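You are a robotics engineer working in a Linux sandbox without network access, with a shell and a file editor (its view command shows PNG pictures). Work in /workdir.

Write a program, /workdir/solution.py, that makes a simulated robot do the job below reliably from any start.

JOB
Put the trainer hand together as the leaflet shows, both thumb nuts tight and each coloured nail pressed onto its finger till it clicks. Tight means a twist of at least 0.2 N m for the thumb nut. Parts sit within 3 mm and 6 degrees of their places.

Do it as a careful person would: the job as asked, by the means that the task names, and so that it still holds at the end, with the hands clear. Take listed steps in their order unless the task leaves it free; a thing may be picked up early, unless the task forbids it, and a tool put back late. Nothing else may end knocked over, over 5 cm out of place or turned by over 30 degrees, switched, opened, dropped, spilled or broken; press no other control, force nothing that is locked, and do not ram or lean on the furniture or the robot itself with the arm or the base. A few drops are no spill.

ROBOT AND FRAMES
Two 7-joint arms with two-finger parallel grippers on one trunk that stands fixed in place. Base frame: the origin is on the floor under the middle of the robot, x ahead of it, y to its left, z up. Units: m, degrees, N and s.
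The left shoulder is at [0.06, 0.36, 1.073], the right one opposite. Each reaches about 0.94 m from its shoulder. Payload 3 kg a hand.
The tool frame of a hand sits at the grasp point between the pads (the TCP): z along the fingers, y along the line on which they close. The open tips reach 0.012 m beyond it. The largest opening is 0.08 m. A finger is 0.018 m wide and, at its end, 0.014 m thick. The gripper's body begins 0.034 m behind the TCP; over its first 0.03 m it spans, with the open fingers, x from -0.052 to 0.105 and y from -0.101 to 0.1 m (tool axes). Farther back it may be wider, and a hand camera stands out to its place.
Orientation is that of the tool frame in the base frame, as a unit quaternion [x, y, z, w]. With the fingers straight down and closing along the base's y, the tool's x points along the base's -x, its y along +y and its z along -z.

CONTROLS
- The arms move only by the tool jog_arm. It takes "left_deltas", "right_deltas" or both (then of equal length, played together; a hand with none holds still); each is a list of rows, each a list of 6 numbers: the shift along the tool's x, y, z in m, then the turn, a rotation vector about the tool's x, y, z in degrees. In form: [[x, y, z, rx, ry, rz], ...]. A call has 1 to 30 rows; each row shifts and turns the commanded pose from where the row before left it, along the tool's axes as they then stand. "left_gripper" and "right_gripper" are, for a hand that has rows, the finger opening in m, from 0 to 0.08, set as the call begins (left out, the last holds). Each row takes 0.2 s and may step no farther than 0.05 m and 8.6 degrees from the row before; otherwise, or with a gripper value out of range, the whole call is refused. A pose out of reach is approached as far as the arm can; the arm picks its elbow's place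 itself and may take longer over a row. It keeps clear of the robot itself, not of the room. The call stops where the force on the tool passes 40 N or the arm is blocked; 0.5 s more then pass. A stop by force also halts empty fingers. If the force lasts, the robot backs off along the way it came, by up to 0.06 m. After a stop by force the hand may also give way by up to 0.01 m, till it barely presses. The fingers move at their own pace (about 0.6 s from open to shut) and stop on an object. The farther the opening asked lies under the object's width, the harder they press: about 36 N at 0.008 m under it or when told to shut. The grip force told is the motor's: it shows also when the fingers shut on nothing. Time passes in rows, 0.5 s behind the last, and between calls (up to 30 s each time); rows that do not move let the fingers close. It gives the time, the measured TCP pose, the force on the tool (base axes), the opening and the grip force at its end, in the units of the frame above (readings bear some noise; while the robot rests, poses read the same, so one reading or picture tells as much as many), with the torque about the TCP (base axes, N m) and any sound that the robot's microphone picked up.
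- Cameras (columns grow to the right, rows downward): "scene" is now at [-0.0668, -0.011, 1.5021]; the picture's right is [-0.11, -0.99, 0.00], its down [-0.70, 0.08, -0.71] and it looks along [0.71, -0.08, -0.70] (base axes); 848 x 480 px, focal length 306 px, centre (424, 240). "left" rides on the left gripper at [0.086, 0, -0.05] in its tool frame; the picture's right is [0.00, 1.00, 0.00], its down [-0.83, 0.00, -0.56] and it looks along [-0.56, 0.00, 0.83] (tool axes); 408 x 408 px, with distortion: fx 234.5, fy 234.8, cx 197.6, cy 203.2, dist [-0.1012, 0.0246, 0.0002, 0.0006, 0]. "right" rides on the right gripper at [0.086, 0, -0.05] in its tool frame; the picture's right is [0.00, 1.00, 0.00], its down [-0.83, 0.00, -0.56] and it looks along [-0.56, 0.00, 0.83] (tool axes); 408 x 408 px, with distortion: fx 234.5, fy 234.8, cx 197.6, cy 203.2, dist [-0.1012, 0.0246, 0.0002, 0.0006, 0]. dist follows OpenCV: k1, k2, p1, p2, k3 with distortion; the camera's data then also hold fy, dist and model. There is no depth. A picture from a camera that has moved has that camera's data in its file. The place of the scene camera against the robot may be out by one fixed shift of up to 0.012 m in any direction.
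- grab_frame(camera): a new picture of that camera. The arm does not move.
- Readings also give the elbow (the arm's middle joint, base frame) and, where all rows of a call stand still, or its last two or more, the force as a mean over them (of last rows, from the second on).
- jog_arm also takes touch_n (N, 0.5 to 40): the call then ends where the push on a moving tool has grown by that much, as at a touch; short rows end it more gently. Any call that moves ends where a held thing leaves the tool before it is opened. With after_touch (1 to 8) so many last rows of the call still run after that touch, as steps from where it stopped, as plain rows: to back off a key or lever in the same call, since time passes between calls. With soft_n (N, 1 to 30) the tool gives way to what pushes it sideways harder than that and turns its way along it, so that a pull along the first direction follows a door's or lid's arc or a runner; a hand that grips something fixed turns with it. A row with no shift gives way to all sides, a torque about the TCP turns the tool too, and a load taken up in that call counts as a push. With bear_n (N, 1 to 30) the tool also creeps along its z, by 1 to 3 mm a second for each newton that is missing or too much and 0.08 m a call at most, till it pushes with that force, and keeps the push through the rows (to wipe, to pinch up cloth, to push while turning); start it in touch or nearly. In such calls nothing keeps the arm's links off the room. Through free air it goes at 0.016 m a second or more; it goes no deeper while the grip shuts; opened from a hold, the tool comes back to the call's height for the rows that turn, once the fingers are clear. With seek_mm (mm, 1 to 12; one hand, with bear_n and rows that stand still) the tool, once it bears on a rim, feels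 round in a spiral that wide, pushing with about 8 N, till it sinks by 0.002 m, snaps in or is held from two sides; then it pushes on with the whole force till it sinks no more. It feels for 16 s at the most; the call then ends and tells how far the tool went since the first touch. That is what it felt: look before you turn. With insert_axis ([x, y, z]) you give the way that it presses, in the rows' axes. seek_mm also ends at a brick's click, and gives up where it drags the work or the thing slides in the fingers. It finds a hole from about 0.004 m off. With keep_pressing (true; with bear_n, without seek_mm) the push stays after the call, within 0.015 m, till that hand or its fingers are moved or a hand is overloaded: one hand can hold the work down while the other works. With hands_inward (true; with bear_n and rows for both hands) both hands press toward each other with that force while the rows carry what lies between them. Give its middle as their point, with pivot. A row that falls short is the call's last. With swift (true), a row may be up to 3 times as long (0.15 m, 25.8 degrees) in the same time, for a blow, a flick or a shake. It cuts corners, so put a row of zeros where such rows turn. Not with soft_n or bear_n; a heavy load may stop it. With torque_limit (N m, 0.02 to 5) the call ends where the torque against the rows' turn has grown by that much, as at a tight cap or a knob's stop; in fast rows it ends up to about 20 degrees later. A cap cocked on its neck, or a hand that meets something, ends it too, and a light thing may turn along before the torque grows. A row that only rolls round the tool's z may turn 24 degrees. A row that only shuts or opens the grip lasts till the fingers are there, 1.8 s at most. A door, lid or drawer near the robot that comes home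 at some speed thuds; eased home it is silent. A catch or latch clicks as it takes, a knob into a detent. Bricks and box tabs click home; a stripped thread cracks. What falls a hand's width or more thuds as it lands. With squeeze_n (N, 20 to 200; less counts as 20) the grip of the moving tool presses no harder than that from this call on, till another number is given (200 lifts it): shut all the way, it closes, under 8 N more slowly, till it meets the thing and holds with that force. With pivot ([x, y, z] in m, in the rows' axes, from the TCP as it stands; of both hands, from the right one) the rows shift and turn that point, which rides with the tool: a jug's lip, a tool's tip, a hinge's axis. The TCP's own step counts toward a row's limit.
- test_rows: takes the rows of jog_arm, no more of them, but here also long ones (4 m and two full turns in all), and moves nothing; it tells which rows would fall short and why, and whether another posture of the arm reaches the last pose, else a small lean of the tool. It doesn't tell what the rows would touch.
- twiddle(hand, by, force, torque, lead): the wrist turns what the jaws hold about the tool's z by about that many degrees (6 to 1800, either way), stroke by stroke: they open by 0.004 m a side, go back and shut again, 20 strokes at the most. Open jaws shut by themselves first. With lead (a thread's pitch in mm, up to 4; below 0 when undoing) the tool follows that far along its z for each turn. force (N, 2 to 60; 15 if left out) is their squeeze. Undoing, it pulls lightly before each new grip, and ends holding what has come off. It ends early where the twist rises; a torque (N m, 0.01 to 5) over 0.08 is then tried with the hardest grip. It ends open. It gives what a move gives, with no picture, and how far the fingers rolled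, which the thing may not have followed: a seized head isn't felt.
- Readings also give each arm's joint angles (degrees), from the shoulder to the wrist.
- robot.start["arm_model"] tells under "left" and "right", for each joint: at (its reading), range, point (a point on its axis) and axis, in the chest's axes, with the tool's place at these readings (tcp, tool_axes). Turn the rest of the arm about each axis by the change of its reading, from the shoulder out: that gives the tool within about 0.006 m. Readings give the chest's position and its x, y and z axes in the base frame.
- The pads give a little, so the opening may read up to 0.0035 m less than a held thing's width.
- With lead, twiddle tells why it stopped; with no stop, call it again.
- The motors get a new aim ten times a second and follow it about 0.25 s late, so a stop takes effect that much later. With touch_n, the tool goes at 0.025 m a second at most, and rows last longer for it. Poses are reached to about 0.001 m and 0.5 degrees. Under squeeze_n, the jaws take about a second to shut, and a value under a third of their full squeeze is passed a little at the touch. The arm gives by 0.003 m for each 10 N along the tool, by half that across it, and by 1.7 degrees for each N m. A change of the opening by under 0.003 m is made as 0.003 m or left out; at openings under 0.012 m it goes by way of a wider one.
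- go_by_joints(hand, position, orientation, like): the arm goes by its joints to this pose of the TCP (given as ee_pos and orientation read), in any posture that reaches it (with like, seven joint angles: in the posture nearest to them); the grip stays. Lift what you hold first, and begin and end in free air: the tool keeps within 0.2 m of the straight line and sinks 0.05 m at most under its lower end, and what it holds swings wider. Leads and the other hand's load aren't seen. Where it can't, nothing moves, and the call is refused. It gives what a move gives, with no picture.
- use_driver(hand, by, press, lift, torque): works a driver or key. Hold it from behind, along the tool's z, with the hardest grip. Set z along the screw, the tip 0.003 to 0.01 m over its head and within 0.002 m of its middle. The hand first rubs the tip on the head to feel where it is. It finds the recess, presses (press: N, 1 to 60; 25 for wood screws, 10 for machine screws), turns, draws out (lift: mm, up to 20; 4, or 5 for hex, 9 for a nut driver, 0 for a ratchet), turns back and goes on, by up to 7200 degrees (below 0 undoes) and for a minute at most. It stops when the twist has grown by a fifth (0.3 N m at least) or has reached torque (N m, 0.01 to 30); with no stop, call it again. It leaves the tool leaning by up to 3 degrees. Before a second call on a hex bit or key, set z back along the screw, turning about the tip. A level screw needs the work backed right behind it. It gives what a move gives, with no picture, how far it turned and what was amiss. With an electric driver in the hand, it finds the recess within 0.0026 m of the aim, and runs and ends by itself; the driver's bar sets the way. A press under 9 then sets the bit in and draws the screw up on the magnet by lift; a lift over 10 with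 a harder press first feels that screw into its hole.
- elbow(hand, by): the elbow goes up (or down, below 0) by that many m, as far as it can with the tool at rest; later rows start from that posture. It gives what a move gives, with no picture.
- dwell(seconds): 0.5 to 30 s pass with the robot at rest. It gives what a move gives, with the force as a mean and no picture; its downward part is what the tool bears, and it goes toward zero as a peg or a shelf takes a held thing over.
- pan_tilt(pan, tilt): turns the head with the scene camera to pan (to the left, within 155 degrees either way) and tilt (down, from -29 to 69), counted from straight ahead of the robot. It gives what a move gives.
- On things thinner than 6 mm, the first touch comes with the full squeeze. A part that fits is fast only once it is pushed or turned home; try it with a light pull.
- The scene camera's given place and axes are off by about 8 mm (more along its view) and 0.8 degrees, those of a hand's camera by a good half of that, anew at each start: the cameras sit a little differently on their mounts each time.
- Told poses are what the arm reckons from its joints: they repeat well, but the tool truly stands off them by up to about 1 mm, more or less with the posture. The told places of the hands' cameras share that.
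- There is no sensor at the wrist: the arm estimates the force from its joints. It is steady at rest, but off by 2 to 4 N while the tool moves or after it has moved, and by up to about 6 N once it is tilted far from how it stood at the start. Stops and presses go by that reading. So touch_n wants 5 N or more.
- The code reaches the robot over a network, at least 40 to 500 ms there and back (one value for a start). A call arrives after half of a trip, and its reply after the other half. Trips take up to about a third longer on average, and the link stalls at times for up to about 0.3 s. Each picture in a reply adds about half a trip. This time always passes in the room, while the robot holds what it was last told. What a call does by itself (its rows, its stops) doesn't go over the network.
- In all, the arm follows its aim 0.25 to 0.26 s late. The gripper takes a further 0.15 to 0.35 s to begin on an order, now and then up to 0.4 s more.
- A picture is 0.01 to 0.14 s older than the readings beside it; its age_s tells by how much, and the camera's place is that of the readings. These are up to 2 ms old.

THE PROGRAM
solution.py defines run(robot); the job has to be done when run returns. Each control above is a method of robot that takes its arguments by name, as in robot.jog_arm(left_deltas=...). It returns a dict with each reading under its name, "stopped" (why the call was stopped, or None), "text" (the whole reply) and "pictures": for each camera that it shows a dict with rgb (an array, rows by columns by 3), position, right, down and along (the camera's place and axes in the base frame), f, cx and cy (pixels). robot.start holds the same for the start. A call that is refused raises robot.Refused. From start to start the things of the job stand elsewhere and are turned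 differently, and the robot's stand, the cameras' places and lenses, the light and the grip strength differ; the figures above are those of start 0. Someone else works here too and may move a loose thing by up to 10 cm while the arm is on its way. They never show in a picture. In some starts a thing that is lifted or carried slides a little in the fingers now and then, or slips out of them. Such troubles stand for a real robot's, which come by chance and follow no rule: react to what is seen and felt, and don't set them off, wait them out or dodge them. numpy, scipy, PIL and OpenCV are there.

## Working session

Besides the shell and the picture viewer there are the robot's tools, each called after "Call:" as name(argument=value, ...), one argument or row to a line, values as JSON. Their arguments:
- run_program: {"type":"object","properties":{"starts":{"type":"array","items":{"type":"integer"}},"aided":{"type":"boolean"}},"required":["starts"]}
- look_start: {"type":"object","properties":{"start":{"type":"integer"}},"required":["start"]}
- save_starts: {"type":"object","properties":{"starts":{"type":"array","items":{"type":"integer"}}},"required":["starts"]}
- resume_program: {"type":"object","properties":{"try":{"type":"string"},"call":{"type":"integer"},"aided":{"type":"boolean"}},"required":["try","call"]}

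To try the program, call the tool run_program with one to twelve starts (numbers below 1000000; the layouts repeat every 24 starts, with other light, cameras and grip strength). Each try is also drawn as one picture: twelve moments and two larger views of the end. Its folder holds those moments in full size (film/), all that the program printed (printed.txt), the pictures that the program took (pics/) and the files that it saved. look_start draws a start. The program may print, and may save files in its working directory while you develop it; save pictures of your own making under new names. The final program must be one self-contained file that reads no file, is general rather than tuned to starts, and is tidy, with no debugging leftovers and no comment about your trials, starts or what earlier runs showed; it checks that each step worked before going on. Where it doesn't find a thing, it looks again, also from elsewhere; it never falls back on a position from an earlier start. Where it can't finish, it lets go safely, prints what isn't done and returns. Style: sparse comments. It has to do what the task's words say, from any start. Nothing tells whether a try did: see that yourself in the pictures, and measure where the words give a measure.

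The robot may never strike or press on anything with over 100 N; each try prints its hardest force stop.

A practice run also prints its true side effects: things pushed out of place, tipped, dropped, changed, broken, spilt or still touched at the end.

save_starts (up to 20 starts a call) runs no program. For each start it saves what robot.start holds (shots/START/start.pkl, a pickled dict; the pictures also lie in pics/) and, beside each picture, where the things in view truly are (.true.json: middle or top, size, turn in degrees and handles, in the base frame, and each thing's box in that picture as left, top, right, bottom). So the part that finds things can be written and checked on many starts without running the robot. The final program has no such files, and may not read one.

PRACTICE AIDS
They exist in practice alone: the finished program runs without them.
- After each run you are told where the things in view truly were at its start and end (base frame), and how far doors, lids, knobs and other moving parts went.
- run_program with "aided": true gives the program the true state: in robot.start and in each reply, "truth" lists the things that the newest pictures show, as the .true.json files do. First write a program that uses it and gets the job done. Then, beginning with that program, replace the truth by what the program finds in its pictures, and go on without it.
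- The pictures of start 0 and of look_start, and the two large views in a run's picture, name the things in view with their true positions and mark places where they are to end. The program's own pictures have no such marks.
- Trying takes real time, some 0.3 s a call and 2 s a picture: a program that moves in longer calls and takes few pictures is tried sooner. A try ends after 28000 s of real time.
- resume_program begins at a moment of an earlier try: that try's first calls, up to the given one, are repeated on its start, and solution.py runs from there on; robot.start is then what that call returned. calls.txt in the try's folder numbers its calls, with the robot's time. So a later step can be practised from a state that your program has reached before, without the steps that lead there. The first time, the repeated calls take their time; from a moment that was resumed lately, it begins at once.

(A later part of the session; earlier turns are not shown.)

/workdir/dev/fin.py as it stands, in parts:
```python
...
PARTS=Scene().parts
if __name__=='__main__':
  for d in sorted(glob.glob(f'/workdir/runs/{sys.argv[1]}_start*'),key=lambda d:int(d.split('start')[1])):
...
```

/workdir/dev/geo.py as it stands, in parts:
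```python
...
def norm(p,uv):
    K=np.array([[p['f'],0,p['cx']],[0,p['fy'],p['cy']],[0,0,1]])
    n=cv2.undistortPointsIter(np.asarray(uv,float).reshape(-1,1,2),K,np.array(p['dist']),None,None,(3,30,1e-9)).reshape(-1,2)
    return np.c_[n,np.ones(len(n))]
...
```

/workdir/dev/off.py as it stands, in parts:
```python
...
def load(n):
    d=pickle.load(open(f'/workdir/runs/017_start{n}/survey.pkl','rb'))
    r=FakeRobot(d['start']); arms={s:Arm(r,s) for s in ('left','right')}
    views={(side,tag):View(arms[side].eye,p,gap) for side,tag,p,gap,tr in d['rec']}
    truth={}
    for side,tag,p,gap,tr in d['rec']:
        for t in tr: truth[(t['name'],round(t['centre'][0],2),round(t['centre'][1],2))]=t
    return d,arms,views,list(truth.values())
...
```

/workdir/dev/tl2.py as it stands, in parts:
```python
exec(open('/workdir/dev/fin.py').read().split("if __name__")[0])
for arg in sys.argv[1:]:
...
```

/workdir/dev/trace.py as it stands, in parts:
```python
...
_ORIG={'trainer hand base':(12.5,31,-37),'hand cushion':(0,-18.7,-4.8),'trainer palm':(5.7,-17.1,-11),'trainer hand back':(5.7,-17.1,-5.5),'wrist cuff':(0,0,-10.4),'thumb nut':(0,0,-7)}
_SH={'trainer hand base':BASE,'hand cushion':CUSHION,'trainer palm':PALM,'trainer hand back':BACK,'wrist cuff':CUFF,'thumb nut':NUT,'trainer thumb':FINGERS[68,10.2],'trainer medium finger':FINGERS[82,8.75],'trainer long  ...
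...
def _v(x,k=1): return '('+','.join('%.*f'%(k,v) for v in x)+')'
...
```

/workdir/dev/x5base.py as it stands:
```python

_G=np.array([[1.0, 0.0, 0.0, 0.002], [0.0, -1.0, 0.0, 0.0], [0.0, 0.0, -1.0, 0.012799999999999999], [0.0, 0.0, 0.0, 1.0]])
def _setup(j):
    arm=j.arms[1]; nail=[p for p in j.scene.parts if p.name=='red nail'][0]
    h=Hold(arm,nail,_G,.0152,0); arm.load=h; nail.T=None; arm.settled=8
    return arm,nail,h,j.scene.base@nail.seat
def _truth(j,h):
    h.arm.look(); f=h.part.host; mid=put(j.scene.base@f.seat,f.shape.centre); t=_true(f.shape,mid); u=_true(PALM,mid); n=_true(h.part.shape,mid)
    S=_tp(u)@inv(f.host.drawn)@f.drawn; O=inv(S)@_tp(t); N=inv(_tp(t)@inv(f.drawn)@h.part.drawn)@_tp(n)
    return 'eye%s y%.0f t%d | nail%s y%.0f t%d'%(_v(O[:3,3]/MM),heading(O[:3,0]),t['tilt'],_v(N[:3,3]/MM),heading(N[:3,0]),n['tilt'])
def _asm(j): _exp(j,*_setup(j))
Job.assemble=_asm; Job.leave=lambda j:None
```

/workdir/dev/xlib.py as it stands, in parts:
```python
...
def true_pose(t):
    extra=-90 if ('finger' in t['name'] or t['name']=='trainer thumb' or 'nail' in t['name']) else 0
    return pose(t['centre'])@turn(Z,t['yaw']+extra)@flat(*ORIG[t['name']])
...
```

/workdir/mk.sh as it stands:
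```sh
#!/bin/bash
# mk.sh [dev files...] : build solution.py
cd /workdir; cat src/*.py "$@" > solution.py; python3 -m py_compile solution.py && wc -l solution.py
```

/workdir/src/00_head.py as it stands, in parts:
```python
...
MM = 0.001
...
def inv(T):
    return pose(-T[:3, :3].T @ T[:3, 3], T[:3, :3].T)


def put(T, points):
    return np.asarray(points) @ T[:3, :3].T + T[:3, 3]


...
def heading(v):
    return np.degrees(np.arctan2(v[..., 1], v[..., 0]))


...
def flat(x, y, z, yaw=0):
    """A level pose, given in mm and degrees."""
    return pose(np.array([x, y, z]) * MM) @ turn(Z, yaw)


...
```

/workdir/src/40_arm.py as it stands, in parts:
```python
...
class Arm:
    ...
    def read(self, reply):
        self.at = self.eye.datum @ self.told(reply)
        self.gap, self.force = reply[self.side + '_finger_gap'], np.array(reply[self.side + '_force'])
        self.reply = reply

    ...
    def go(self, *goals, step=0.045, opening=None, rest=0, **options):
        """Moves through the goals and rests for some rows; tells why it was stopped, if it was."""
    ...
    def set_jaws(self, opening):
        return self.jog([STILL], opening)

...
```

```bash
cd /workdir && cat > dev/x5.py <<'EOF'
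def _exp(j,arm,nail,h,S):
    at=lambda x,y,z: S@flat(x,y,z)@h.G
    now=lambda: put(inv(S),(arm.at@inv(h.G))[:3,3])/MM
    arm.go(at(0,0,6.5),rest=3); F0=arm.force.copy(); print(_v(now()),_truth(j,h))
    def show(tag): print(tag,_v(now()),'F',_v(S[:3,:3].T@(arm.force-F0),0),arm.reply.get('heard') or '',_truth(j,h))
    arm.go(at(0.8,-0.8,6.5),rest=2); arm.go(at(0.8,-0.8,2),rest=2); show('down')
    for x,y,z in [(.8,-.8,6.5),(.8,1.2,6.5),(.8,2.9,6.5),(.8,2.9,2),(.8,2.9,6.5),(.8,-2.9,6.5),(.8,-2.9,2),(.8,-2.9,6.5),(-2.5,1.5,6.5),(-2.5,1.5,2),(-2.5,1.5,6.5),(2.9,-1.5,6.5),(2.9,-1.5,2),(0,0,6.5),(0,0,8),(0,0,9.5),(0,0,11)]:
        arm.go(at(x,y,z),rest=2); show((x,y,z))
EOF
./mk.sh dev/trace.py dev/_state.py dev/x5base.py dev/x5.py
```

```text
2159 solution.py
```

Call:
resume_program(
  try="026_start67",
  call=881,
  aided=true,
)

```text
start 67: the program ran to its end; ended at 1709 s after 42 calls; force stops 0; side effects: hand nail1 is still touched; picture: runs/031_start67/film.png
truly, at the start (base frame, m): trainer hand base middle [0.778, -0.013, 0.777], turned 6.0 degrees; hand cushion middle [0.83, 0.168, 0.76], turned -90.0 degrees; trainer palm middle [0.828, 0.257, 0.766], turned -90.0 degrees; trainer hand back middle [0.828, 0.358, 0.76], turned -90.0 degrees; wrist cuff middle [0.619, 0.17, 0.75], turned -94.0 degrees; trainer thumb middle [0.805, -0.344, 0.762], turned -87.0 degrees; trainer medium finger middle [0.797, -0.195, 0.763], turned -87.0 degrees; trainer long finger middle [0.626, -0.396, 0.747], turned -1.0 degrees; trainer medium finger middle [0.837, -0.402, 0.761], turned 97.0 degrees; trainer short finger middle [0.848, -0.25, 0.759], turned -58.0 degrees; thumb nut middle [0.687, 0.42, 0.747], turned 122.0 degrees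; thumb nut middle [0.729, 0.164, 0.755], turned 75.0 degrees; purple trainer nail middle [0.694, -0.301, 0.763], turned -87.0 degrees; red trainer nail middle [0.7, -0.401, 0.763], turned -87.0 degrees; teal trainer nail middle [0.688, -0.201, 0.763], turned -87.0 degrees; yellow trainer nail middle [0.691, -0.251, 0.763], turned -87.0 degrees
truly, at the end (base frame, m): trainer hand base middle [0.718, -0.032, 0.777], turned 6.0 degrees; hand cushion middle [0.724, 0.019, 0.759], turned 6.0 degrees; trainer palm middle [0.72, 0.018, 0.775], turned 6.0 degrees; trainer hand back middle [0.72, 0.018, 0.791], turned 6.0 degrees; wrist cuff middle [0.721, 0.056, 0.791], turned 6.0 degrees; trainer thumb middle [0.656, -0.018, 0.781], turned -52.0 degrees; trainer medium finger middle [0.749, -0.065, 0.781], turned 14.0 degrees; trainer long finger middle [0.719, -0.075, 0.781], turned 0.0 degrees; trainer medium finger middle [0.69, -0.07, 0.782], turned -18.0 degrees; trainer short finger middle [0.776, -0.052, 0.781], turned 28.0 degrees; thumb nut middle [0.721, 0.057, 0.808], turned 92.0 degrees; thumb nut middle [0.727, 0.001, 0.803], turned 42.0 degrees; purple trainer nail middle [0.633, -0.036, 0.788], turned -52.0 degrees; red trainer nail middle [0.679, -0.103, 0.798], turned -16.0 degrees; teal trainer nail middle [0.718, -0.118, 0.788], turned -1.0 degrees; yellow trainer nail middle [0.691, -0.251, 0.763], turned -87.0 degrees
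(-0.5,0.6,6.0) eye(0.7,-0.6,-0.5) y-1 t0 | nail(-1.3,1.4,5.6) y0 t1
down (0.7,-0.4,2.8) F (-3,0,4)  eye(-0.3,-1.5,-0.5) y0 t0 | nail(0.9,0.4,1.6) y-1 t1
(0.8, -0.8, 6.5) (0.9,-0.8,5.9) F (0,-0,0)  eye(-0.3,-1.5,-0.5) y0 t0 | nail(0.9,0.4,5.6) y-1 t1
(0.8, 1.2, 6.5) (0.3,1.4,5.7) F (-3,0,0)  eye(-0.3,-1.5,-0.5) y0 t0 | nail(0.4,2.4,5.6) y-1 t1
(0.8, 2.9, 6.5) (0.8,3.1,6.1) F (-2,3,1)  eye(-0.3,-1.5,-0.5) y0 t0 | nail(1.1,3.6,5.6) y-1 t1
(0.8, 2.9, 2) (0.4,3.3,3.1) F (0,0,4)  eye(-0.3,-1.5,-0.5) y0 t0 | nail(-0.1,4.3,2.6) y-1 t1
(0.8, 2.9, 6.5) (0.9,3.2,6.2) F (-2,-0,2)  eye(-0.3,-1.5,-0.5) y0 t0 | nail(1.1,3.6,5.6) y-1 t1
(0.8, -2.9, 6.5) (1.5,-2.4,6.0) F (-1,-1,0)  eye(-0.3,-1.5,-0.5) y0 t0 | nail(1.4,-1.5,5.6) y-1 t1
(0.8, -2.9, 2) (0.3,-2.4,3.2) F (-1,-1,4)  eye(-0.3,-1.5,-0.5) y0 t0 | nail(0.4,-1.7,2.6) y-1 t1
(0.8, -2.9, 6.5) (0.5,-2.5,6.1) F (-3,2,2)  eye(-0.3,-1.5,-0.5) y0 t0 | nail(0.4,-1.7,5.6) y-1 t1
(-2.5, 1.5, 6.5) (-2.4,2.1,5.8) F (-1,-0,2)  eye(-0.3,-1.5,-0.5) y0 t0 | nail(-2.8,2.6,5.6) y-1 t1
(-2.5, 1.5, 2) (-2.7,2.7,4.4) F (-3,1,5)  eye(-0.6,-0.5,-0.5) y0 t1 | nail(-2.8,2.6,3.6) y-1 t1
(-2.5, 1.5, 6.5) (-2.5,2.3,6.4) F (-1,-0,-0)  eye(-0.6,-0.5,-0.5) y0 t0 | nail(-2.5,1.6,5.6) y-1 t1
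(2.9, -1.5, 6.5) (2.8,-1.5,6.2) F (-2,1,0)  eye(-0.6,-0.5,-0.5) y0 t0 | nail(2.4,-1.2,5.6) y-1 t1
(2.9, -1.5, 2) (2.6,-1.0,2.9) F (-3,4,3)  eye(-0.5,-1.2,-0.5) y1 t0 | nail(2.3,-1.8,2.6) y-2 t1
(0, 0, 6.5) (0.1,0.3,5.8) F (-2,2,-0)  eye(-0.1,3.6,0.5) y-3 t1 | nail(-0.5,-0.4,4.6) y2 t1
(0, 0, 8) (0.2,0.3,7.5) F (-1,2,0)  eye(-0.1,3.6,0.5) y-3 t1 | nail(-0.5,-0.4,6.6) y2 t1
(0, 0, 9.5) (0.4,0.1,9.2) F (0,1,0)  eye(-0.1,3.6,0.5) y-3 t1 | nail(-0.5,-0.4,8.6) y2 t1
(0, 0, 11) (-0.0,0.4,10.5) F (-0,1,1)  eye(-0.1,3.6,0.5) y-3 t1 | nail(-0.5,-0.4,9.6) y2 t1
Not done: red nail, yellow nail
sim 1708 s, cpu 0 s, calls 39
```

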